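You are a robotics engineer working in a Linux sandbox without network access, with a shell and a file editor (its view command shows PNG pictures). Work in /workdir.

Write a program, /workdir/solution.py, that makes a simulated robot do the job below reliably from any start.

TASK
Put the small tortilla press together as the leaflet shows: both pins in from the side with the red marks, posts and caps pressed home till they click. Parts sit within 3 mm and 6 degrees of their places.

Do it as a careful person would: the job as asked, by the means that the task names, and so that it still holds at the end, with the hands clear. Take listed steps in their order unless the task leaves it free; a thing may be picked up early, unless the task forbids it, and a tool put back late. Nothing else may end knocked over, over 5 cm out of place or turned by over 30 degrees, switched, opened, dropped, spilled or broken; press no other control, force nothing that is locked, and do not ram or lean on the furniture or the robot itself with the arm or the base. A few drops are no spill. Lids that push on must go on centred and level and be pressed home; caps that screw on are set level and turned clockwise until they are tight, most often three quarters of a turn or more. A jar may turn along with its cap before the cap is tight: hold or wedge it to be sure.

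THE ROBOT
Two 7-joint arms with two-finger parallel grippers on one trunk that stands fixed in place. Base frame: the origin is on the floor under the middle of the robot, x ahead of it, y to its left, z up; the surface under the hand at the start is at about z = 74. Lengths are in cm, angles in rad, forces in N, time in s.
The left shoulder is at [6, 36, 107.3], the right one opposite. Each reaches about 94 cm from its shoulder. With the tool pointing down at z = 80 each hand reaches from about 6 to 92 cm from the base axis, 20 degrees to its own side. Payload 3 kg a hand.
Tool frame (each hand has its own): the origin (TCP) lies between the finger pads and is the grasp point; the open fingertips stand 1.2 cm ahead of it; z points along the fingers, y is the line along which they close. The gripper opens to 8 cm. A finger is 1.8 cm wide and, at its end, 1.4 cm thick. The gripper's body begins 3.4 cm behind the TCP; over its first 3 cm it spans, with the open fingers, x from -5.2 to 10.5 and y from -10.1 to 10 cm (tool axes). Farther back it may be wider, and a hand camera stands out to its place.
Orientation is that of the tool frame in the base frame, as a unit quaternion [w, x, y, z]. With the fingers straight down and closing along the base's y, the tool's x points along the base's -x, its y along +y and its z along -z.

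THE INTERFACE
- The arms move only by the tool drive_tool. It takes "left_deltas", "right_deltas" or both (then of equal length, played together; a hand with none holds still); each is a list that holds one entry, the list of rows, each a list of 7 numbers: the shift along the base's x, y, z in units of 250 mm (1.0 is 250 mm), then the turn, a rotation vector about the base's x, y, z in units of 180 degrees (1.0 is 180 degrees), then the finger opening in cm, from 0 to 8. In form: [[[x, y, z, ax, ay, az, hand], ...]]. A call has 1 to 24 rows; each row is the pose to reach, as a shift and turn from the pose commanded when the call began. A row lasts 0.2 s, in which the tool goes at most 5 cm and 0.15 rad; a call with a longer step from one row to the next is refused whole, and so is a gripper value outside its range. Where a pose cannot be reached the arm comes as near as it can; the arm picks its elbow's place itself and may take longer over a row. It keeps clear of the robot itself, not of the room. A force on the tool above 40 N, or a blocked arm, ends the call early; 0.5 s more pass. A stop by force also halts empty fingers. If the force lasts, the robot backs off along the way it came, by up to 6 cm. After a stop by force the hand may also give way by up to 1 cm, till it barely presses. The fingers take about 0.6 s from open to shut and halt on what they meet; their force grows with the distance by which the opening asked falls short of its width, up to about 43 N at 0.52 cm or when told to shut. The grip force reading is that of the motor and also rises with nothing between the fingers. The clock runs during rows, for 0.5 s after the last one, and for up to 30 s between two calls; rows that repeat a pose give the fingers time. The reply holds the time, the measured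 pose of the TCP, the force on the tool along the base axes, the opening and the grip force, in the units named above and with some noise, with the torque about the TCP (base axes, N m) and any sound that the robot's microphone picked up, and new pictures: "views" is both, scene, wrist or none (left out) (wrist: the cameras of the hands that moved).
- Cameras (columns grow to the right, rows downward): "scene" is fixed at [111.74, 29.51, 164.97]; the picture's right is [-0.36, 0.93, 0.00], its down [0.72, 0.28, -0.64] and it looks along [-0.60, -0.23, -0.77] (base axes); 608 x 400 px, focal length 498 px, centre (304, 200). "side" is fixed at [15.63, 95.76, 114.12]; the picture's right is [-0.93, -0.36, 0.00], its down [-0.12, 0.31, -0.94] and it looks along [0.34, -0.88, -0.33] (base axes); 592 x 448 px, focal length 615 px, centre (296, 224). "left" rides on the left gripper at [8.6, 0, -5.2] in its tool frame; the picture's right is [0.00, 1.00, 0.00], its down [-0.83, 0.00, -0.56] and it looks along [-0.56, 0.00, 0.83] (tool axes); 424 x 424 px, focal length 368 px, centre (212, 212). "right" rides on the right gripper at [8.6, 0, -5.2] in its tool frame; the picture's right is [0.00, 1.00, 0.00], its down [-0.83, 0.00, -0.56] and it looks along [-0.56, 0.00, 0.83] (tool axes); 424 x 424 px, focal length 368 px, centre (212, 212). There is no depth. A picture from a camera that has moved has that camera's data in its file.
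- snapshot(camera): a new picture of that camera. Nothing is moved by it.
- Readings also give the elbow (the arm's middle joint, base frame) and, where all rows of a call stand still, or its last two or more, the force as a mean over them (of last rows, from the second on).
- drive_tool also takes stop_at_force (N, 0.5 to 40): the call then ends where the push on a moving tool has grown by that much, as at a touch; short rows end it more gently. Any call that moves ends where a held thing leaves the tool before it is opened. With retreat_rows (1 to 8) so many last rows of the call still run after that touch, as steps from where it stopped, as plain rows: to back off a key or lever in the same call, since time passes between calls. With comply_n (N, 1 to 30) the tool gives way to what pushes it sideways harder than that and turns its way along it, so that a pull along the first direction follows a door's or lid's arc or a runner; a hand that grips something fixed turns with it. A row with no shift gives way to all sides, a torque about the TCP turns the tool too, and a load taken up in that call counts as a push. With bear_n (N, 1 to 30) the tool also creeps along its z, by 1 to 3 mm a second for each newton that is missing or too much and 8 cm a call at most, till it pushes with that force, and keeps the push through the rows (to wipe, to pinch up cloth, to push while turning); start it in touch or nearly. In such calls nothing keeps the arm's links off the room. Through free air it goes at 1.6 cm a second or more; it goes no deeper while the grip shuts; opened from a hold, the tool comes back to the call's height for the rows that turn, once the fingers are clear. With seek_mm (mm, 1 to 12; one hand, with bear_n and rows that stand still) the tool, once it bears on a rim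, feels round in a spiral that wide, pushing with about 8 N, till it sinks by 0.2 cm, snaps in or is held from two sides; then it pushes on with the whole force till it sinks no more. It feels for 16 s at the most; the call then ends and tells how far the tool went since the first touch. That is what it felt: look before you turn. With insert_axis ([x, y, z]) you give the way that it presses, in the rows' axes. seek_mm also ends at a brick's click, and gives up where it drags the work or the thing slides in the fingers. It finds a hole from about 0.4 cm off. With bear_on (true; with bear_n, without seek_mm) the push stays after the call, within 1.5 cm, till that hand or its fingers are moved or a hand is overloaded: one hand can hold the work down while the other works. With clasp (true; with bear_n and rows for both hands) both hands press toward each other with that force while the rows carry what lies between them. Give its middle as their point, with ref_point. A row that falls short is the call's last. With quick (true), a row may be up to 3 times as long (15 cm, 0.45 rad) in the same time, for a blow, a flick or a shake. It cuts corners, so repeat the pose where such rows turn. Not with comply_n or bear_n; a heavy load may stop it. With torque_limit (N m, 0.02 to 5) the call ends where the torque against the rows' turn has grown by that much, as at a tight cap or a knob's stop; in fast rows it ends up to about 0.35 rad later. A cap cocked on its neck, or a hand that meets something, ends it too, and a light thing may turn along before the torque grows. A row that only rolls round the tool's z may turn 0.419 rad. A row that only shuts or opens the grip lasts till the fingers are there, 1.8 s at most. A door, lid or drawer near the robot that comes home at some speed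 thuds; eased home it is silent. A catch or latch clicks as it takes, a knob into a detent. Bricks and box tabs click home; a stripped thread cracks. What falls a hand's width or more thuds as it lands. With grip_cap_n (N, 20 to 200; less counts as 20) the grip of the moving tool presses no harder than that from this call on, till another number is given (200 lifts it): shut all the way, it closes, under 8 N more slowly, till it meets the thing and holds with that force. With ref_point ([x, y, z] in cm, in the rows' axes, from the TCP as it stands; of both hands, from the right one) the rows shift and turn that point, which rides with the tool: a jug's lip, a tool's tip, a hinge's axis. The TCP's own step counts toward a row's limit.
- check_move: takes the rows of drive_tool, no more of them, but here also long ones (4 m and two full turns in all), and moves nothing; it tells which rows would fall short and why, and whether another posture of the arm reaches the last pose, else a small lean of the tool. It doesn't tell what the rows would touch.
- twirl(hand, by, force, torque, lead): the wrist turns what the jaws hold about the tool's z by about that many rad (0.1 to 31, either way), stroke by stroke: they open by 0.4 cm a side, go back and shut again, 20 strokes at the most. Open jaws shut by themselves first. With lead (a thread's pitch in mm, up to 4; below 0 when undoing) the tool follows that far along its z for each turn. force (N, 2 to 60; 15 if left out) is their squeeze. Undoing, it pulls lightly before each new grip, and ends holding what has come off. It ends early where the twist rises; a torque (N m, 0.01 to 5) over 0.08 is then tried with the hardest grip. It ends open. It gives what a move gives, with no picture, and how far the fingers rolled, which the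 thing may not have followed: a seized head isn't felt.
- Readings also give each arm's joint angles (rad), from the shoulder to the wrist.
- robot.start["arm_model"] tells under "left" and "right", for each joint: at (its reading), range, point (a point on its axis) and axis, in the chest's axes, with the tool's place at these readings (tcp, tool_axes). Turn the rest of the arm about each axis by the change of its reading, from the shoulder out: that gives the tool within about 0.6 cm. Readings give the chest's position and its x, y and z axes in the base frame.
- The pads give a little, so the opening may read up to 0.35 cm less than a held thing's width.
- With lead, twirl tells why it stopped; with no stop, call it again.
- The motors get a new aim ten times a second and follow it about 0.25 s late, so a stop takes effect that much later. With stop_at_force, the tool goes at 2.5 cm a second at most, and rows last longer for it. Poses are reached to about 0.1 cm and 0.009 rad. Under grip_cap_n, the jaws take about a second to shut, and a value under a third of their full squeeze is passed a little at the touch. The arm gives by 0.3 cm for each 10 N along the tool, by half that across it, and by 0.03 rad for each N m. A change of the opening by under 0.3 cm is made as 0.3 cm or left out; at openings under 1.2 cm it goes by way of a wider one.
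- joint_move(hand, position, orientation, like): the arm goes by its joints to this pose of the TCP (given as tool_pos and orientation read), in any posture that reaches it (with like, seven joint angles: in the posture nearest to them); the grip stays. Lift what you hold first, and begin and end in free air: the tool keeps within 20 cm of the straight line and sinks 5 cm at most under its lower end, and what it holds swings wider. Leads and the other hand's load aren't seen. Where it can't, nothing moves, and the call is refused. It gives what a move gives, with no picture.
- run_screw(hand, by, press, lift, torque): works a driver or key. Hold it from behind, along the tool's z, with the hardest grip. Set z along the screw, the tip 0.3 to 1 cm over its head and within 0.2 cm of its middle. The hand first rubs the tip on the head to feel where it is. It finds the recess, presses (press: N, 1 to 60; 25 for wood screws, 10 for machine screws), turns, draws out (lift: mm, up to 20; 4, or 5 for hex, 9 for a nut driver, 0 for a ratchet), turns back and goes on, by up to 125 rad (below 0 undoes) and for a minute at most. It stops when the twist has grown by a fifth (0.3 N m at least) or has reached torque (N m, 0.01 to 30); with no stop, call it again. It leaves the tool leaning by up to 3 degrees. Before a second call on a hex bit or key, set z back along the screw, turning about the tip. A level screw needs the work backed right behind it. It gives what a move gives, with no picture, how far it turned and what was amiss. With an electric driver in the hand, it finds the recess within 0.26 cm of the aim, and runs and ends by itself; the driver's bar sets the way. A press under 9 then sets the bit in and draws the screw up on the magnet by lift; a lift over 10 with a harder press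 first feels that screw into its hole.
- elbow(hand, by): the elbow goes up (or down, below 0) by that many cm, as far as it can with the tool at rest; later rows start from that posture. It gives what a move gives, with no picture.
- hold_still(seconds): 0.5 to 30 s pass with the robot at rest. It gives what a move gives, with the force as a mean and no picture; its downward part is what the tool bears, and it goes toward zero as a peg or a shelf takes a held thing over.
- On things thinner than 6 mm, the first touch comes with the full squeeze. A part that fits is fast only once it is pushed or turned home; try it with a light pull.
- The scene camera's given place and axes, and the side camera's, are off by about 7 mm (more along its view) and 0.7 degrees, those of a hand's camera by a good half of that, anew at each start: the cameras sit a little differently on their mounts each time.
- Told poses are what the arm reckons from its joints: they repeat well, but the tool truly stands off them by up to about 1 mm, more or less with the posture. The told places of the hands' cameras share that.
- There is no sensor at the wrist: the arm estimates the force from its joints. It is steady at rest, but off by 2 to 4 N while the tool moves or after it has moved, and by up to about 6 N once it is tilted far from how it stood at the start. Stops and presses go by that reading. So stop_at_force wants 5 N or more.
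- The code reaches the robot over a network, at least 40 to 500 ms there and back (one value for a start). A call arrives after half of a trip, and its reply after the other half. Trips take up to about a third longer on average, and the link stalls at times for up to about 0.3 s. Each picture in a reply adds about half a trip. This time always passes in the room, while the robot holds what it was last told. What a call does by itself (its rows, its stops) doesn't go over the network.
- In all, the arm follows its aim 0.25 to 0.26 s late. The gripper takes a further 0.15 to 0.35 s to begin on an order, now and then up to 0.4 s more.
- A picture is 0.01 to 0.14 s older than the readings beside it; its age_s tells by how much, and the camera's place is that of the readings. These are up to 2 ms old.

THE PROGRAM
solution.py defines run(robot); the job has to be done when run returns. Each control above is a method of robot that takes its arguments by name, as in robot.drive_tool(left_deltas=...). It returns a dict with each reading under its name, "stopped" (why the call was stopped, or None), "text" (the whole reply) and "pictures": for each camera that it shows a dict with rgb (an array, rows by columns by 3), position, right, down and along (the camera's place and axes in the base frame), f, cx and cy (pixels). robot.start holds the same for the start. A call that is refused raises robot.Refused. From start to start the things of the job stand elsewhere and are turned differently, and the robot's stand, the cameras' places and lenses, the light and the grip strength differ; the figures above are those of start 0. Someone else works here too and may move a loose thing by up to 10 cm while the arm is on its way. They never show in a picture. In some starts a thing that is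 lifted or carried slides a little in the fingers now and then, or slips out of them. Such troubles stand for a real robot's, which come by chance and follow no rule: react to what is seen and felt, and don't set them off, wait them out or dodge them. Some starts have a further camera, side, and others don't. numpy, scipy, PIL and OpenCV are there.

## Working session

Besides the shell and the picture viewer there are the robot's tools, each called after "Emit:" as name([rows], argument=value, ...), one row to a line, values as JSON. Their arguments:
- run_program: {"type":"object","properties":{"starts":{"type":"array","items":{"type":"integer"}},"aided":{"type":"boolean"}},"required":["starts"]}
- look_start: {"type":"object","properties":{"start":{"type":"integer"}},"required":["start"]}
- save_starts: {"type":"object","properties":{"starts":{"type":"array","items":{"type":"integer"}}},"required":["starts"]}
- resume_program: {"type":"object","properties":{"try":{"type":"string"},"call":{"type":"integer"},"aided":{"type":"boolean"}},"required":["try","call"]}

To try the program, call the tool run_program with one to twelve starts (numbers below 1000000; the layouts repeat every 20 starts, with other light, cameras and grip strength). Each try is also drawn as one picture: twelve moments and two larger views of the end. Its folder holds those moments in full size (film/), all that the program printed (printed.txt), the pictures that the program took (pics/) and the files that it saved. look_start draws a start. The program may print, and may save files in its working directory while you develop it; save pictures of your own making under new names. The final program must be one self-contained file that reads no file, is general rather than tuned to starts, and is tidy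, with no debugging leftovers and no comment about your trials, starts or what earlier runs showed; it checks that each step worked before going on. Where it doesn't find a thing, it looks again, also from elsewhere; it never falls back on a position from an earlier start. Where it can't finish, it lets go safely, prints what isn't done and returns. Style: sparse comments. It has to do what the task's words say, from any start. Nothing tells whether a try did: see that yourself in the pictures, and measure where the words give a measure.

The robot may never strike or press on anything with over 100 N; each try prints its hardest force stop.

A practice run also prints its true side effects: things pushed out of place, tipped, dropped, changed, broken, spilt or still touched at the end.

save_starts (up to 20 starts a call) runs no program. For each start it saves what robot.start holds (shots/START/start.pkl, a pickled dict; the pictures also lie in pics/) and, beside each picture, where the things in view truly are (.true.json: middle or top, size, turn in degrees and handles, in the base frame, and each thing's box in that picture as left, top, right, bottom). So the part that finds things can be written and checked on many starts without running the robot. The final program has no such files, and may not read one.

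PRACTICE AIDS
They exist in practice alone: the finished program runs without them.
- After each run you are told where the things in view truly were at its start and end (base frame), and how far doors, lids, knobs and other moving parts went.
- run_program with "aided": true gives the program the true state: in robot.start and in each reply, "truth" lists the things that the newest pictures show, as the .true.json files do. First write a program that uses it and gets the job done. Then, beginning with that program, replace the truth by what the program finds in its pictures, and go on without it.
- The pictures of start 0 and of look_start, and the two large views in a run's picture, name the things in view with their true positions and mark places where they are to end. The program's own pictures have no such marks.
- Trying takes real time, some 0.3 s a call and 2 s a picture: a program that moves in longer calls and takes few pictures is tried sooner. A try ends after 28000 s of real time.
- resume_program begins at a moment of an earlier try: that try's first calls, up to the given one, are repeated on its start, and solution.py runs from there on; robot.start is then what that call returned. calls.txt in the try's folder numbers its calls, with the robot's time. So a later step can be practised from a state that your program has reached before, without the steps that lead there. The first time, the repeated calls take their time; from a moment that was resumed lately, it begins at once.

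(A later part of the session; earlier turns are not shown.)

```bash
cd /workdir && cat src/b_vision.py src/c_motion.py
```

```text
# ---------------------------------------------------------------- pictures

CAMERA = shift(8.65, 0, -5.09) @ turn('y', -34.23) @ turn('z', 90)
OPPONENT = np.array([[0.33, 0.34, 0.33], [1, -1, 0], [0.4, 0.4, -0.8]], np.float32)


def ramp(value, zero, one):
    return np.clip((value - zero) / (one - zero), 0, 1)


def pick_pixels(image, uv, how=cv2.INTER_LINEAR):
    uv = uv.astype(np.float32)
    return cv2.remap(image, uv[..., 0], uv[..., 1], how, borderMode=cv2.BORDER_REPLICATE)


class Eye:
    """A hand's camera at some pose of that hand, with the things that may stand in its way."""

    def __init__(self, hand, tool, things):
        self.hand, self.tool, self.things, self.opening = hand, tool, things, hand.opening
        self.hands = [(hand, finger_boxes(hand.opening), tool),
                      (hand.other, HAND_BOXES + finger_boxes(hand.other.opening), hand.other.pose)]

    @property
    def camera(self):
        return self.tool @ self.hand.mount

    def project(self, points):
        local = place(inv(self.camera), points)
        return local[..., :2] / np.maximum(local[..., 2:], 1e-3) * self.hand.focal + self.hand.centre

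    def sees(self, points, subject=None, margin=4):
        uv = self.project(points)
        seen = ((uv > margin) & (uv < 2 * self.hand.centre - margin)).all(1)
        for owner, boxes, pose in self.hands + [(t, t.shape.cores, t.pose) for t in self.things if t.known]:
            if owner is not subject and seen.any():
                back = inv(pose)
                seen[seen] = ~ray_hits(place(back, points[seen]), place(back, self.camera[:3, 3]), boxes)
        return seen

    def outline(self, shape, pose, subject):
        """For each edge sample in view: its point, its pixel, the edge's direction in the picture,
        and how many pixels the edge goes sideways as the point moves."""
        camera = self.camera
        samples = shape.edges(place(inv(pose), camera[:3, 3]))
        samples = samples[self.sees(place(pose, samples[:, :3] + samples[:, 6:]), subject)]
        points = place(pose, samples[:, :3])
        uv = self.project(points)
        tangent = self.project(points + 0.01 * samples[:, 3:6] @ pose[:3, :3].T) - uv
        keep = norm(tangent, axis=1) > 0.02
        points, uv, tangent = points[keep], uv[keep], tangent[keep] / norm(tangent[keep], axis=1, keepdims=True)
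        normal = tangent[:, ::-1] * [-1, 1]
        slope = np.c_[normal * self.hand.focal, -((uv - self.hand.centre) * normal).sum(1)]
        return points, uv, tangent, slope / place(inv(camera), points)[:, 2:] @ camera[:3, :3].T

    def information(self, thing, point):
        points, _, _, slopes = self.outline(thing.shape, thing.pose, thing)
        J = twist_slopes(points, slopes, shift(*point))
        return J.T @ J


class View(Eye):
    """A hand camera's picture."""

    def __init__(self, hand, reply, things):
        picture = reply['pictures'][hand.side]
        axes = np.array([picture[k] for k in ('right', 'down', 'along')], float).T
        tool = shift(*reply[hand.side + '_tool_pos'])
        tool[:3, :3] = Rotation.from_matrix(axes @ CAMERA[:3, :3].T).as_matrix()
        super().__init__(hand, tool, things)
        self.rgb = picture['rgb'].astype(np.float32)
        self.image = cv2.GaussianBlur(self.rgb, (0, 0), 0.6) @ OPPONENT.T
        self.slopes = np.gradient(self.image, axis=(1, 0))
        self.colours = self.colour_classes()

    def colour_classes(self):
        log = np.log(cv2.GaussianBlur(self.rgb, (0, 0), 1.0) + 8)
        r, g, b = log[:300].reshape(-1, 3).T
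        neutral = (abs(r - b + 0.08) < 0.2) & (abs(2 * g - r - b) < 0.2) & (g > 4.1) & (g < 5.4)
        white = np.median(np.c_[r, g, b][neutral], 0) if neutral.sum() > 3000 else np.array([4.89, 4.92, 4.97])
        r, g, b = np.moveaxis(log - white.astype(np.float32), 2, 0)
        hue, grey = (r - g) / np.maximum(r - b, 0.1), ramp(abs(r - b), 0.25, 0.12)
        return {'dark': ramp(r - g, 0.17, 0.28) * ramp(hue, 0.43, 0.5), 'grey': grey, 'wood': 1 - grey,
                'light': ramp(r - b, 0.15, 0.28) * ramp(r - g, 0.36, 0.27) * ramp(g, -0.35, -0.1),
                'black': grey * ramp(g, -0.1, -0.45)}

    def measure(self, shape, pose, reach, subject=None):
        """For each edge sample in view: its point, how far the picture's edge lies from it (pixels),
        how strong that edge is, and how that distance changes as the point moves."""
        points, uv, tangent, slopes = self.outline(shape, pose, subject)
        if not len(points):
            return points, np.zeros(0), np.zeros(0), slopes
        normal = tangent[:, ::-1] * [-1, 1]
        offsets = np.arange(-reach - 0.5, reach + 0.6, 0.5)
        path = uv[:, None] + normal[:, None] * offsets[:, None]
        gx, gy = (sum(pick_pixels(s, path + k * tangent[:, None], cv2.INTER_CUBIC) for k in (-1, 0, 1)) / 3
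                  for s in self.slopes)
        across, along = (norm(gx * d[:, :1, None] + gy * d[:, 1:, None], axis=2) for d in (normal, tangent))
        peak = (across[:, 1:-1] >= across[:, :-2]) & (across[:, 1:-1] > across[:, 2:])
        strength = np.maximum(across - along, 0)[:, 1:-1] * peak
        best = (np.sqrt(strength) * np.exp(-0.5 * (offsets[1:-1] / reach) ** 2)).argmax(1)
        rows = np.arange(len(points))
        a, b, c = (across[rows, best + k] for k in range(3))
        miss = offsets[best + 1] + np.clip(0.25 * (a - c) / np.minimum(a - 2 * b + c, -1e-6), -0.25, 0.25)
        return points, miss, ramp(strength[rows, best], 1.0, 8.0), slopes

    def darkness(self, pose, centre, subject):
        """How much darker a hole in a face across the x axis is than its rim; None where it isn't seen."""
        inner, outer = (place(pose, ring(centre, 0, radius, count=8)[:, :3]) for radius in (0.15, 0.6))
        sight = place(inv(pose), self.camera[:3, 3]) - centre
        if sight[0] * np.sign(centre[0]) < 0.35 * norm(sight) or not self.sees(inner, subject).all():
            return None
        inner, outer = (np.median(pick_pixels(self.image[..., 0], self.project(p)[None])) for p in (inner, outer))
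        return float(np.log((outer + 4) / (inner + 4)))


def twist_slopes(points, slopes, frame):
    return np.hstack([slopes @ frame[:3, :3], np.cross(points - frame[:3, 3], slopes) @ frame[:3, :3]])


def robust_step(J, miss, weight, reach, spread, so_far):
    stiffness = 1 / np.maximum(spread, 1e-6) ** 2
    step = np.zeros(J.shape[1])
    for scale in (1.0, 0.6, 0.4, 0.3, 0.25, 0.25):
        w = weight / (1 + ((J @ step - miss) / (scale * reach)) ** 2) ** 1.5 * min(1, 2 / reach)
        step = np.linalg.solve(J.T @ (J * w[:, None]) + np.diag(stiffness), J.T @ (w * miss) - stiffness * so_far)
    return step


def spread(x, y, z, rx, ry, rz):
    return np.r_[x, y, z, np.radians([rx, ry, rz])]


def support(miss, weight):
    return float(np.mean(weight * np.exp(-0.5 * (miss / 0.8) ** 2))) if len(miss) >= 12 else 0.0


def fit(shape, pose, views, freedom, reaches=(6, 4, 3, 2, 2), subject=None, carriers=None, pivot=None):
    """Moves the pose till the shape's edges lie on those of the views; returns it and how well they do.
    With carriers, the pose counts from these frames, one a view. Freedom is in the axes of the pivot."""
    carriers = carriers or [np.eye(4)] * len(views)
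    pivot = shift(*pose[:3, 3]) if pivot is None else pivot
    first, total = pose, np.zeros(6)
    for k, reach in enumerate((*reaches, 2)):
        found = [v.measure(shape, c @ pose, reach, subject) for v, c in zip(views, carriers)]
        miss, weight = (np.concatenate([f[i] for f in found]) for i in (1, 2))
        if len(miss) < 12 or k == len(reaches):
            return pose, support(miss, weight)
        here = pivot @ shift(*total[:3])
        J = np.vstack([twist_slopes(f[0], f[3], c @ here) for f, c in zip(found, carriers)])
        total += robust_step(J, miss, weight, reach, freedom, total)
        pose = pivot @ twist(total) @ inv(pivot) @ first


def calibrate(hand, views, part):
    """Finds how the camera sits on the hand, from the fingers and the base. Returns the base's pose and the fit."""
    freedom = np.r_[spread(0.5, 0.5, 0.5, 0.5, 0.5, 0.5), spread(3, 3, 0.3, 0.05, 0.05, 10), [0.03] * 3 * len(views)]
    total, first, base, hand.mount = np.zeros(len(freedom)), part.pose, part.pose, CAMERA
    for reach, finger_reach in ((14, 0), (10, 0), (7, 0), (5, 14), (4, 8), (3, 5), (2, 3), (2, 2)):
        rows, misses, weights = [], [], []
        for k, view in enumerate(views):
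            own = slice(12 + 3 * k, 15 + 3 * k)
            targets = [(BASE, shift(*total[own]) @ base, reach, part)]
            if finger_reach:
                targets.append((finger_shape(view.opening), view.tool, finger_reach, hand))
            for shape, pose, width, subject in targets:
                points, miss, weight, slopes = view.measure(shape, pose, width, subject)
                J = np.zeros((len(miss), len(total)))
                J[:, :6] = -twist_slopes(points, slopes, view.camera)
                if shape is BASE:
                    J[:, 6:12], J[:, own] = twist_slopes(points, slopes, shift(*base[:3, 3])), slopes
                rows.append(J)
                misses.append(miss)
                weights.append(weight)
        miss, weight = np.concatenate(misses), np.concatenate(weights)
        total += robust_step(np.vstack(rows), miss, weight, max(reach, finger_reach / 2), freedom, total)
        hand.mount = CAMERA @ twist(total[:6])
        base = shift(*first[:3, 3]) @ twist(total[6:12]) @ moved(first, 0)
    return base, support(miss, weight)


def colour_match(shape, pose, views, subject, ground=True):
    shares = []
    for floor, groups in ((0.1, shape.spots), (0.4, shape.beside if ground else ())):
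        for name, spots in groups:
            points = place(pose, spots)
            values = [pick_pixels(v.colours[name], v.project(points)[None])[0][v.sees(points, subject)] for v in views]
            values = np.concatenate(values)
            shares += [floor + (1 - floor) * min(1.0, values.mean() / 0.8)] if len(values) else []
    return float(np.prod(shares))


class Plan:
    """The views laid flat on level planes over a part of the table, for searching it."""
    BINS = 12

    def __init__(self, views, low, high, subject, cell):
        self.views, self.subject, self.cell, self.planes = views, subject, cell, {}
        self.xs, self.ys = (np.arange(low[k], high[k], cell) for k in range(2))

    def plane(self, height):
        if height not in self.planes:
            x, y = np.meshgrid(self.xs, self.ys, indexing='ij')
            points = np.dstack([x, y, np.full_like(x, height)])
            count, layers = np.zeros(x.shape, np.float32), {}
            for view in self.views:
                coarse = points[::3, ::3]
                seen = view.sees(coarse.reshape(-1, 3), self.subject, 8).reshape(coarse.shape[:2])
                seen = np.kron(seen, np.ones((3, 3), np.float32))[:len(x), :x.shape[1]]
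                uv = view.project(points)
                blur = max(0.3, 0.4 * self.cell * view.hand.focal / max(view.camera[2, 3] - height, 5))
                gx, gy = np.gradient(pick_pixels(cv2.GaussianBlur(view.image, (0, 0), blur), uv), axis=(0, 1))
                c, s = (gy * gy - gx * gx).sum(2), -2 * (gx * gy).sum(2)
                size = np.hypot(c, s) + 1e-6
                gain = ramp(np.sqrt(size), 2, 10) / size
                new = {k: gain * np.maximum(c * np.cos(a) + s * np.sin(a), 0) ** 2 / size
                       for k, a in enumerate(np.arange(self.BINS, dtype=np.float32) * 2 * np.pi / self.BINS)}
                new.update({name: pick_pixels(image, uv) for name, image in view.colours.items()})
                for key, layer in new.items():
                    layers[key] = layers.get(key, 0) + seen * layer
                count += seen
            self.planes[height] = {key: cv2.GaussianBlur(layer / np.maximum(count, 1), (0, 0), 0.7)
                                   for key, layer in layers.items()}
        return self.planes[height]

    def search(self, shape, rest, count, yaws=(0, 360)):
        """The likeliest poses of a shape that rests like this, turned about the vertical."""
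        samples = shape.edges(place(inv(rest), [0, 0, 1000]))
        points, directions = place(rest, samples[:, :3]), samples[:, 3:6] @ rest[:3, :3].T
        level = abs(directions[:, 2]) < 0.5
        chosen = np.flatnonzero(level & (points[:, 2] >= min(points[level, 2].max() - 0.01, points[:, 2].min() + 0.5)))
        chosen = chosen[np.linspace(0, len(chosen) - 1, min(len(chosen), 70)).astype(int)]
        probes = [(points[k], heading(directions[k]), 1 / len(chosen)) for k in chosen]
        for share, groups in ((0.5, shape.spots), (0.3, shape.beside)):
            probes += [(point, name, share / len(spots) / len(groups)) for name, spots in groups for point in place(rest, spots)]
        middle = np.mean([p[0] for p in probes], 0) * [1, 1, 0]
        radius = max(norm((p[0] - middle)[:2]) for p in probes)
        nx, ny, peaks = len(self.xs), len(self.ys), []
        for yaw in np.arange(*yaws, min(10.0, np.degrees(2.5 * self.cell / radius))):
            spin, score = turn('z', yaw) @ shift(*-middle), np.zeros((nx, ny), np.float32)
            for point, kind, share in probes:
                key = kind if isinstance(kind, str) else round((kind + yaw) * self.BINS / 180) % self.BINS
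                i, j = np.round(place(spin, point)[:2] / self.cell).astype(int)
                layer = self.plane(0.5 * round(point[2] / 0.5))[key][max(i, 0):nx + i, max(j, 0):ny + j]
                score[max(-i, 0):nx - i, max(-j, 0):ny - j] += np.float32(share) * layer
            for _ in range(3):
                i, j = np.unravel_index(score.argmax(), score.shape)
                at = shift(self.xs[i], self.ys[j], 0)
                peaks.append((score[i, j], yaw, at, at @ spin @ rest))
                score[max(0, i - 8):i + 9, max(0, j - 8):j + 9] = 0
        best = []
        for peak in sorted(peaks, key=lambda p: -p[0]):
            if len(best) < count and all(gap(peak[2], b[2]) > 1.5 or abs(wrap(peak[1] - b[1])) > 60 for b in best):
                best.append(peak)
        return [peak[3] for peak in best]


# ---------------------------------------------------------------- arms

DOWN = turn('y', 180)
UP = np.array([0.0, 0.0, 1.0])


class Trouble(Exception):
    """A step didn't go as it should."""


def lean_and_yaw(T):
    """Splits a tool's attitude into its lean from straight down and its turn about the vertical."""
    axis = np.array([T[1, 2], -T[0, 2], 0])
    lean = axis / (norm(axis) + 1e-12) * np.arctan2(norm(axis), -T[2, 2])
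    return lean, heading(-Rotation.from_rotvec(-lean).apply(T[:3, 0]))


def tilt(T):
    return np.degrees(np.arccos(np.clip(-T[2, 2], -1, 1)))


def aimed(point, yaw, lean, distance):
    """The tool pose whose camera looks at the point from this far."""
    T = turn('z', yaw) @ turn('y', -lean) @ DOWN
    camera = T @ CAMERA
    return moved(T, point - camera[:3, 2] * distance - camera[:3, 3])


class Hand:
    def __init__(self, robot, side, log):
        self.robot, self.side, self.log = robot, side, log
        self.sign = 1 if side == 'left' else -1
        self.shoulder = np.array(robot.start['chest position']) + robot.start['arm_model'][side]['point'][0]
        picture = robot.start['pictures'][side]
        self.focal, self.centre = picture['f'], np.array([picture['cx'], picture['cy']]) - 0.5
        self.mount, self.asked, self.other = CAMERA, min(self.opening, 8.0), None
        self.rest = shift(40, 56 * self.sign, 103) @ DOWN

    def read(self, name):
        return np.array(self.log[-1][f'{self.side}_{name}'], float)

    @property
    def pose(self):
        T = shift(*self.read('tool_pos'))
        T[:3, :3] = Rotation.from_quat(np.roll(self.read('orientation'), -1)).as_matrix()
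        return T

    @property
    def opening(self):
        return float(self.read('grip_width'))

    def wrist(self, T):
        return place(T, [0, 0, -20.7]) - self.shoulder

    def yaw_in_range(self, T, joint7=-45.0):
        """The yaw, counted in the full turn that lies nearest to this angle of the last joint."""
        middle = heading(self.wrist(T)) + self.sign * joint7
        return middle + wrap(lean_and_yaw(T)[1] - middle)

    def strain(self, T):
        """0 for an easy pose, 1 at about the arm's limits."""
        roll = abs(self.yaw_in_range(T) - heading(self.wrist(T)) + 45 * self.sign)
        reach = norm(self.wrist(T))
        return max(0, (roll - 110) / 52, (reach - 68) / 11, (38 - reach) / 9, (tilt(T) - 25) / 40)

    def path(self, goals, step, swing=0.135):
        """Poses from here through the goals, turning the way that the wrist can."""
        T = self.pose
        yaw = self.yaw_in_range(T, np.degrees(self.read('joint angles')[6]))
        state, poses = np.r_[T[:3, 3], lean_and_yaw(T)[0], np.radians(yaw)], []
        for goal in goals:
            change = np.r_[goal[:3, 3], lean_and_yaw(goal)[0], np.radians(self.yaw_in_range(goal))] - state
            n = int(np.ceil(max(norm(change[:3]) / step, (norm(change[3:6]) + abs(change[6])) / swing) - 1e-6))
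            for k in range(1, n + 1):
                s = state + change * k / n
                poses.append(twist(s[:6]) @ turn('z', np.degrees(s[6])) @ DOWN)
            state = state + change
        return poses or [T]

    def rows(self, poses, start):
        rows = [[*(T[:3, 3] - start[:3, 3]) / 25, *rotvec(T @ inv(start)) / np.pi, self.asked] for T in poses]
        return {self.side + '_deltas': [np.round(rows, 6).tolist()]}

    def drive(self, poses, **options):
        """Plays the poses as rows; tells whether they ran to their end."""
        start = self.pose
        for k in range(0, len(poses), 24):
            now = poses[k:k + 24]
            self.log.append(self.robot.drive_tool(**self.rows(now, start), **options))
            note('CALL', self, self.log[-1], now[-1])  #D
            if self.log[-1]['stopped'] or gap(self.pose, now[-1]) > 1.5:
                return False
            start = now[-1]
        return True

    def can_reach(self, *goals):
        poses = self.path(goals, 15, 0.6)
        poses = poses if len(poses) <= 24 else self.path(goals, 100, 1.2)[:24]
        try:
            text = self.robot.check_move(**self.rows(poses, self.pose))['text']
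            note('CHECK', self, text)  #D
            return 'fall short' not in text
        except self.robot.Refused:
            return False

    def move(self, *goals, step=4.0, **options):
        """Drives through the goals; tells whether the hand got there."""
        return self.drive(self.path(goals, step), **options) and gap(self.pose, goals[-1]) < 0.6 and angle(self.pose, goals[-1]) < 3

    def line(self, by, step):
        n, start = int(norm(by) / step) + 1, self.pose
        return [shift(*np.multiply(by, k / n)) @ start for k in range(1, n + 1)]

    def slide(self, by, step=1.0):
        return self.drive(self.line(by, step))

    def feel(self, by, step=0.15, force=6):
        """A straight move that ends at a touch; tells whether it touched."""
        return not self.drive(self.line(by, step), stop_at_force=force)

    def grip(self, opening):
        self.asked = float(opening)
        self.drive([self.pose] * 3)
```

```bash
cd /workdir && cat src/d_parts.py src/e_bench.py
```

```text
# ---------------------------------------------------------------- parts

ACROSS = turn('z', 90)


class Thing:
    """Something on the table. Its pose counts from its carrier: a hand, the base, or nothing."""
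    rests, fallen = [shift()], []
    slack = spread(2, 2, 0.08, 0.05, 0.05, 10)
    middle, key, distance = (0, 0, 0), (0, 0, 0), 24
    # A site is where the tool may hold the part: its frame, the width there, how far the TCP stays back, a cost.
    sites, rolls, pitches = [], [shift()], (0, 15, -15, 30, -30)

    def __init__(self, name, shape):
        self.name, self.shape = name, shape
        self.carrier, self.local, self.lost, self.doubted = None, None, True, []

    @property
    def known(self):
        return not self.lost and getattr(self.carrier, 'known', True)

    @property
    def pose(self):
        return self.local if self.carrier is None else self.carrier.pose @ self.local

    @property
    def centre(self):
        return place(self.pose, self.middle)

    def put(self, pose, carrier=None):
        self.carrier, self.local, self.lost = carrier, pose if carrier is None else inv(carrier.pose) @ pose, False

    def lose(self):
        self.carrier, self.local, self.lost = None, self.pose, True

    def tidy(self, pose):
        return pose

    def grips(self):
        """Ways to take the part: a cost, the part's roll into line with the pads, the tool's pose on it, the width."""
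        for (site, width, back, cost), flip, pitch, roll in itertools.product(self.sites, (0, 180), self.pitches, self.rolls):
            grip = site @ turn('z', flip) @ turn('y', pitch) @ DOWN @ shift(z=-back)
            yield cost + abs(pitch) / 60 + norm(rotvec(roll)) * 1.5, roll, grip, width


class Leaflet(Thing):
    rests = [shift(z=-BOARD_HEIGHT + 0.1) @ turn('y', LEAFLET_TILT)]


class Base(Thing):
    middle = key = (0, -0.8, 2.7)
    sites = [(shift(x, 9, 3.2) @ ACROSS, 2.0, 0, 0) for x in (-4, 4)]
    sites += [(shift(x, SOCKET_Y, 7), 2.92, 0, 1) for x in (-SOCKET_X, SOCKET_X)]
    pitches = (0,)


class Post(Thing):
    middle, distance = (0, 0, 5), 20
    fallen = [shift(z=0.85) @ turn('y', 90), shift(z=1.46) @ turn('x', 90)]
    sites = [(shift(z=6.7), 2.92, 0, 0), (shift(z=6.7), 2.92, 1, 0.4),
             (shift(z=7.3) @ ACROSS, 1.7, 0, 0.5), (shift(z=7.3) @ ACROSS, 1.7, 0.5, 0.7)]
    pitches = (0, 15, -15, 30, -30, 45, -45, 60, -60)

    def goals(self, mounted):
        """Where the hand may let go, in the base's frame: a cost, the pose, and the pose to come from."""
        for x, flip in itertools.product((-SOCKET_X, SOCKET_X), (0, 180)):
            goal = shift(x, SOCKET_Y, SOCKET_FLOOR) @ turn('z', flip)
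            if all(gap(goal, part.local) > 1 for part in mounted):
                yield 0, goal, shift(z=SOCKET_TOP - SOCKET_FLOOR + 1) @ goal


class Lid(Thing):
    middle, key, seat = (0, 1.5, 2), (0, 9.1, 1), shift(0, -0.1, 2.8)
    sites = [(shift(0, 0.57 + y, 3.3) @ ACROSS, 3.0, 0, abs(y) / 4) for y in (0, -2, 2)]

    def goals(self, mounted):
        yield 0, self.seat, shift(z=2.9) @ self.seat


class Lever(Thing):
    middle, seat, distance = (0, 11.8, 0), shift(0, *PIVOT), 28
    rests = [shift(z=1.4) @ turn('y', roll) for roll in (0, -20, 20)]
    slack = spread(2, 2, 0.4, 4, 4, 10)
    sites = [(shift(0, 11.3 + y, 0) @ ACROSS, 2.2, 0.45, abs(y) / 5) for y in (0, -3, 3, -6, 6)]
    rolls = [turn('y', roll) for roll in (0, -10, 10, -20, 20, -30, 30)]

    def goals(self, mounted):
        yield 0, self.seat, shift(z=3.4) @ self.seat


class Round(Thing):
    rolls = [turn('x', roll) for roll in (0, -15, 15, -30, 30)]
    distance = 18

    def __init__(self, name, shape, axis, face):
        super().__init__(name, shape)
        self.axis, self.face = axis, face

    def tidy(self, pose):
        """The same pose with the part's y axis level."""
        roll = np.degrees(np.arctan2(pose[2, 1], pose[2, 2]))
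        return pose if abs(pose[2, 0]) > 0.9 else pose @ turn('x', -roll)


class Pin(Round):
    rests = [shift(z=0.95)]
    slack = spread(2, 2, 0.12, 1.5, 1.5, 10)
    sites = [(shift(-0.55), 1.72, 0.5, 0), (shift(0), 1.72, 0.5, 0.4), (shift(-0.55), 1.72, 0.9, 0.6)]

    def __init__(self, name, shape, axis, face, through):
        super().__init__(name, shape, axis, face)
        self.length, self.through = shape.rods[1][2], through
        self.middle, self.key = (self.length / 2 - 1, 0, 0), (self.length, 0, 0)
        self.seat = shift(face + 0.8, *axis) @ turn('z', 180)

    def goals(self, mounted):
        for short, roll in itertools.product((0.15, 1, 2, 2.7, 3.4, 4.2), (0, -15, 15)):
            seat = self.seat @ turn('x', roll)
            yield short / 10 + abs(roll) / 30, seat @ shift(-short), seat @ shift(-self.length - 0.4)


class Cap(Round):
    key, distance = (0.8, 0, 0), 16
    rests = [shift(z=1.05)]
    slack = spread(2, 2, 0.2, 0.5, 0.5, 15)
    sites = [(shift(x), 1.7, 1.03, abs(x + 0.3)) for x in (-0.3, 0.1, -0.7)]
    pitches = (0,)

    def __init__(self, name, shape, pin):
        super().__init__(name, shape, pin.axis, pin.face)
        self.pin, self.seat = pin, shift(pin.face + 0.8 - pin.length + 0.25, *pin.axis)

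    def goals(self, mounted):
        for roll in (0, -15, 15, -30, -38):
            seat = self.seat @ turn('x', roll)
            yield abs(roll) / 60, seat @ shift(-0.15), shift(-2.3, 0, 1) @ seat


# ---------------------------------------------------------------- looking and moving among the things

class Bench:
    """What is known of the table, and the moves and looks that keep clear of the things on it."""

    def __init__(self, robot):
        self.robot, self.log, self.level = robot, [robot.start], 74 + BOARD_HEIGHT
        self.left, self.right = self.hands = [Hand(robot, side, self.log) for side in ('left', 'right')]
        self.left.other, self.right.other = self.right, self.left
        self.board, self.leaflet = Thing('board', BOARD), Leaflet('leaflet', LEAFLET)
        self.base, self.lid, self.lever = Base('base', BASE), Lid('lid', LID), Lever('lever', LEVER)
        self.posts = [Post('first post', POST), Post('second post', POST)]
        self.pins = [Pin('long pin', LONG_PIN, HINGE, 5.0, self.lid), Pin('short pin', SHORT_PIN, PIVOT, 2.97, self.lever)]
        self.caps = [Cap(pin.name + "'s cap", CAP, pin) for pin in self.pins]
        self.parts = [*self.posts, self.lid, self.pins[0], self.caps[0], self.lever, self.pins[1], self.caps[1]]
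        self.things = [self.leaflet, self.base, *self.parts]
        self.chance, self.whim = np.random.default_rng(0), 0.0

    def held(self, hand):
        return next((part for part in self.parts if part.carrier is hand), None)

    def mounted(self):
        return [part for part in self.parts if part.carrier is self.base]

    def obstacles(self, hand, ignore=(), other=True):
        solids = [solid([((0, -150, -10), (200, 150, 0))], shift(z=self.level))]
        solids += [solid([((-9, -9, -35), (9, 9, 12))], shift(*h.shoulder)) for h in self.hands]
        solids += [solid(t.shape.bounds, t.pose) for t in self.things
                   if t.known and t not in ignore and t.carrier is not hand and (other or t.carrier is not hand.other)]
        if other:
            solids.append(solid(PADDED_HAND + finger_boxes(hand.other.opening), hand.other.pose))
        return np.concatenate(solids)

    def room(self, hand, T, obstacles, opening=None):
        """The clearance of the hand at this pose: as it is, with its load, or bare with this opening."""
        load = self.held(hand) if opening is None else None
        opening = opening or (hand.opening if load else max(hand.opening, hand.asked))
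        body = solid(PADDED_HAND + finger_boxes(opening), T)
        return clearance(np.concatenate([body, solid(load.shape.bounds, T @ load.local)]) if load else body, obstacles)

    def routes(self, hand, goal):
        """The routes to the goal that keep clear; they may be tight only straight over their ends."""
        start, obstacles = hand.pose, self.obstacles(hand)
        ends = [(T, self.room(hand, T, obstacles) - 0.1) for T in (start, goal)]
        limit = max(1.0, hand.strain(start) + 0.05, hand.strain(goal) + 0.05)
        routes = [[goal]]
        for back, height in itertools.product((0, 8, -8, 16), (9, 15, 22, 30, 38)):
            a, b = raised(start, self.level + height), raised(goal, self.level + height)
            routes.append([a, shift(-back) @ a, shift(-back) @ b, b, goal])
        for route in routes:
            for T in hand.path(route, 1.5, 0.08):
                need = min(1.5, *(room + 0.3 * norm((T - end)[:2, 3]) + 0.03 * angle(T, end) for end, room in ends))
                if hand.strain(T) > limit or self.room(hand, T, obstacles) < need:
                    break
            else:
                yield route

    def travel(self, hand, goal, opening=None):
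        """Takes the hand to the goal by a clear route; tells whether there is one."""
        if opening is not None and not self.held(hand):
            hand.asked = opening
        for route in itertools.islice(self.routes(hand, goal), 4):
            if hand.can_reach(*route):
                arrived = hand.move(*route, step=3.0 if self.held(hand) else 4.5)
                self.check_hold(hand)
                if not arrived:
                    raise Trouble(f'the {hand.side} hand was stopped on its way')
                return True
        return False

    def go(self, hand, goal, opening=None):
        if not self.travel(hand, goal, opening):
            raise Trouble(f'the {hand.side} hand has no clear way')

    def park(self, hand):
        if gap(hand.pose, hand.rest) > 3:
            self.go(hand, hand.rest)

    def check_hold(self, hand):
        part = self.held(hand)
        if part and hand.opening < 1.0:
            part.lose()
            raise Trouble(f'the {part.name} slipped out of the {hand.side} hand')

    def look(self, hand):
        hand.drive([hand.pose], views='wrist')
        self.check_hold(hand)
        return View(hand, self.log[-1], self.things)

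    def overview(self, nudge=0.0):
        views = []
        for hand, ys in ((self.left, (46, 21)), (self.right, (-3, -28))):
            for y in ys:
                if self.travel(hand, shift(45 + nudge, y + nudge, 118 - abs(nudge)) @ turn('y', 20) @ DOWN, 8.0):
                    views.append(self.look(hand))
            self.park(hand)
        return views

    def study(self, hand, subjects, point, distance, count=2):
        """Pictures from the places that tell best where the subjects are at this point."""
        obstacles, options = self.obstacles(hand), []
        for yaw, lean, extra in itertools.product(range(-180, 180, 30), (-25, -5, 12, 28), (0, 7)):
            T = aimed(point, yaw, lean, distance + extra)
            if hand.strain(T) < 0.8 and self.room(hand, T, obstacles) > 2:
                eye = Eye(hand, T, self.things)
                options.append((T, np.array([eye.information(thing, point) for thing in subjects])))
        known, views = np.diag(1 / spread(0.3, 0.3, 0.3, 2, 2, 2) ** 2), []

        def doubt(option):
            errors = np.sqrt(np.trace(inv(known + 0.05 * option[1])[:, :3, :3], axis1=1, axis2=2))
            return errors.sum() * (1 + angle(hand.pose, option[0]) / 900 + 0.2 * hand.strain(option[0]))

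        for _ in range(count + 6):
            if options and len(views) < count:
                options.sort(key=doubt)
                T, information = options.pop(0)
                if self.travel(hand, T):
                    views.append(self.look(hand))
                    known = known + 0.05 * information
                    options = [o for o in options if angle(o[0] @ CAMERA, T @ CAMERA) > 35]
        if not views:
            raise Trouble(f'the {hand.side} hand gets no view of the {subjects[0].name}')
        return views

    def judge(self, thing, pose, views, slack=None, reaches=(6, 4, 3, 2, 2)):
        """Fits the thing from this pose; returns the pose and how well edges and colours agree."""
        slack = thing.slack if slack is None else slack
        pose, edges = fit(thing.shape, pose, views, slack, reaches, thing, pivot=shift(*place(pose, thing.middle)))
        return thing.tidy(pose), edges * colour_match(thing.shape, pose, views, thing, pose[2, 3] < self.level + 2.5)

    def refit(self, thing, views, slack=None):
        """Updates a thing's pose; tells whether it is there, in the last view too."""
        pose, score = self.judge(thing, thing.pose, views, slack, (9, 6, 4, 3, 2, 2))
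        last = self.judge(thing, pose, views[-1:], spread(0.1, 0.1, 0.1, 0.3, 0.3, 0.3), (3, 2))[1]
        note('refit', thing, pose, score, last)  #D
        if min(score, last) < 0.2:
            return False
        thing.put(pose, thing.carrier)
        return True

    def find(self, thing, views, low, high, rests=None, cell=0.2, yaws=(0, 360), least=0.15):
        """Searches the views for the thing between these corners; tells whether it is found."""
        plan, found = Plan(views, low, high, thing, cell), []
        for rest in rests or thing.rests:
            for pose in plan.search(thing.shape, shift(z=self.level) @ rest, 5, yaws):
                pose, score = self.judge(thing, pose, views)
                doubts = sum(norm(place(pose, thing.middle) - spot) < 1.5 for spot in thing.doubted)
                found.append((score * 0.6 ** doubts, pose))
        score, pose = max(found, key=lambda f: f[0])
        note('find', thing, pose, *sorted((f[0] for f in found), reverse=True)[:4])  #D
        if score > least:
            thing.put(pose)
        return score > least

    def on_board(self, margin):
        corners = place(self.board.pose, BOARD.fixed[:, :3])
        return corners.min(0) - margin, corners.max(0) + margin

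    def search(self, thing):
        """Looks for a thing round its last place, then all over the table."""
        rests = thing.rests + thing.fallen
        if thing.local is not None:
            thing.lose()
            thing.put(moved(thing.pose, [*thing.pose[:2, 3], self.level]))
            near, hand = thing.centre, min(self.hands, key=lambda h: abs(norm(h.shoulder - thing.centre) - 50))
            self.park(hand.other)
            views = self.study(hand, [thing], near, 36)
            thing.lose()
            reach = 14 + norm(np.ptp(np.reshape(thing.shape.bounds, (-1, 3)), axis=0)) / 2
            if self.find(thing, views, near - reach, near + reach, rests, least=0.25):
                return
        for nudge in (0, 6):
            if self.find(thing, self.overview(nudge), *self.on_board(14), rests):
                return
        raise Trouble(f'the {thing.name} is nowhere to be seen')

    def survey(self):
        """Finds the board, the leaflet and the base, calibrates both cameras on the base, then finds the parts."""
        table = (15, -60), (105, 80)
        for nudge in (0, 6, -5):
            views = self.overview(nudge)
            if (self.find(self.board, views, *table, cell=0.5, yaws=(-20, 20), least=0.05)
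                    and self.find(self.leaflet, views, *table, cell=0.5, yaws=(-20, 20), least=0.03)
                    and self.find(self.base, views, *self.on_board(8), least=0.1)):
                break
        else:
            raise Trouble('the board, the leaflet or the base is nowhere to be seen')
        self.level = np.mean([self.calibrate(hand) for hand in self.hands])
        for thing in (self.board, self.leaflet):
            thing.put(self.judge(thing, thing.pose, views, reaches=(10, 7, 5, 3, 2, 2))[0])
        for part in (self.lid, self.lever, *self.posts, *self.pins, *self.caps):
            self.find(part, views, *self.on_board(9))

    def calibrate(self, hand):
        self.park(hand.other)
        for attempt in range(3):
            views = []
            for yaw, lean, opening in ((0, -25, 4), (-45, -5, 2), (-90, 0, 6), (45, -5, 4)):
                if self.travel(hand, aimed(self.base.centre, yaw * hand.sign, lean, 28 + attempt), opening):
                    views.append(self.look(hand))
            pose, score = calibrate(hand, views, self.base) if len(views) > 2 else (None, 0)
            note('calibrate', self.base, pose, score, len(views), *(inv(CAMERA) @ hand.mount)[:3, 3])  #D
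            if score > 0.5:
                self.base.put(pose)
                return pose[2, 3]
            hand.mount = CAMERA
            self.search(self.base)
        raise Trouble(f'the {hand.side} camera could not be calibrated')

    def examine(self, hand, thing):
        """A close look at a loose thing; where it isn't at its place, it is searched for."""
        views = self.study(hand, [thing], thing.centre, thing.distance)
        if self.refit(thing, views):
            return views
        thing.doubted.append(thing.centre)
        self.search(thing)
        return None
```

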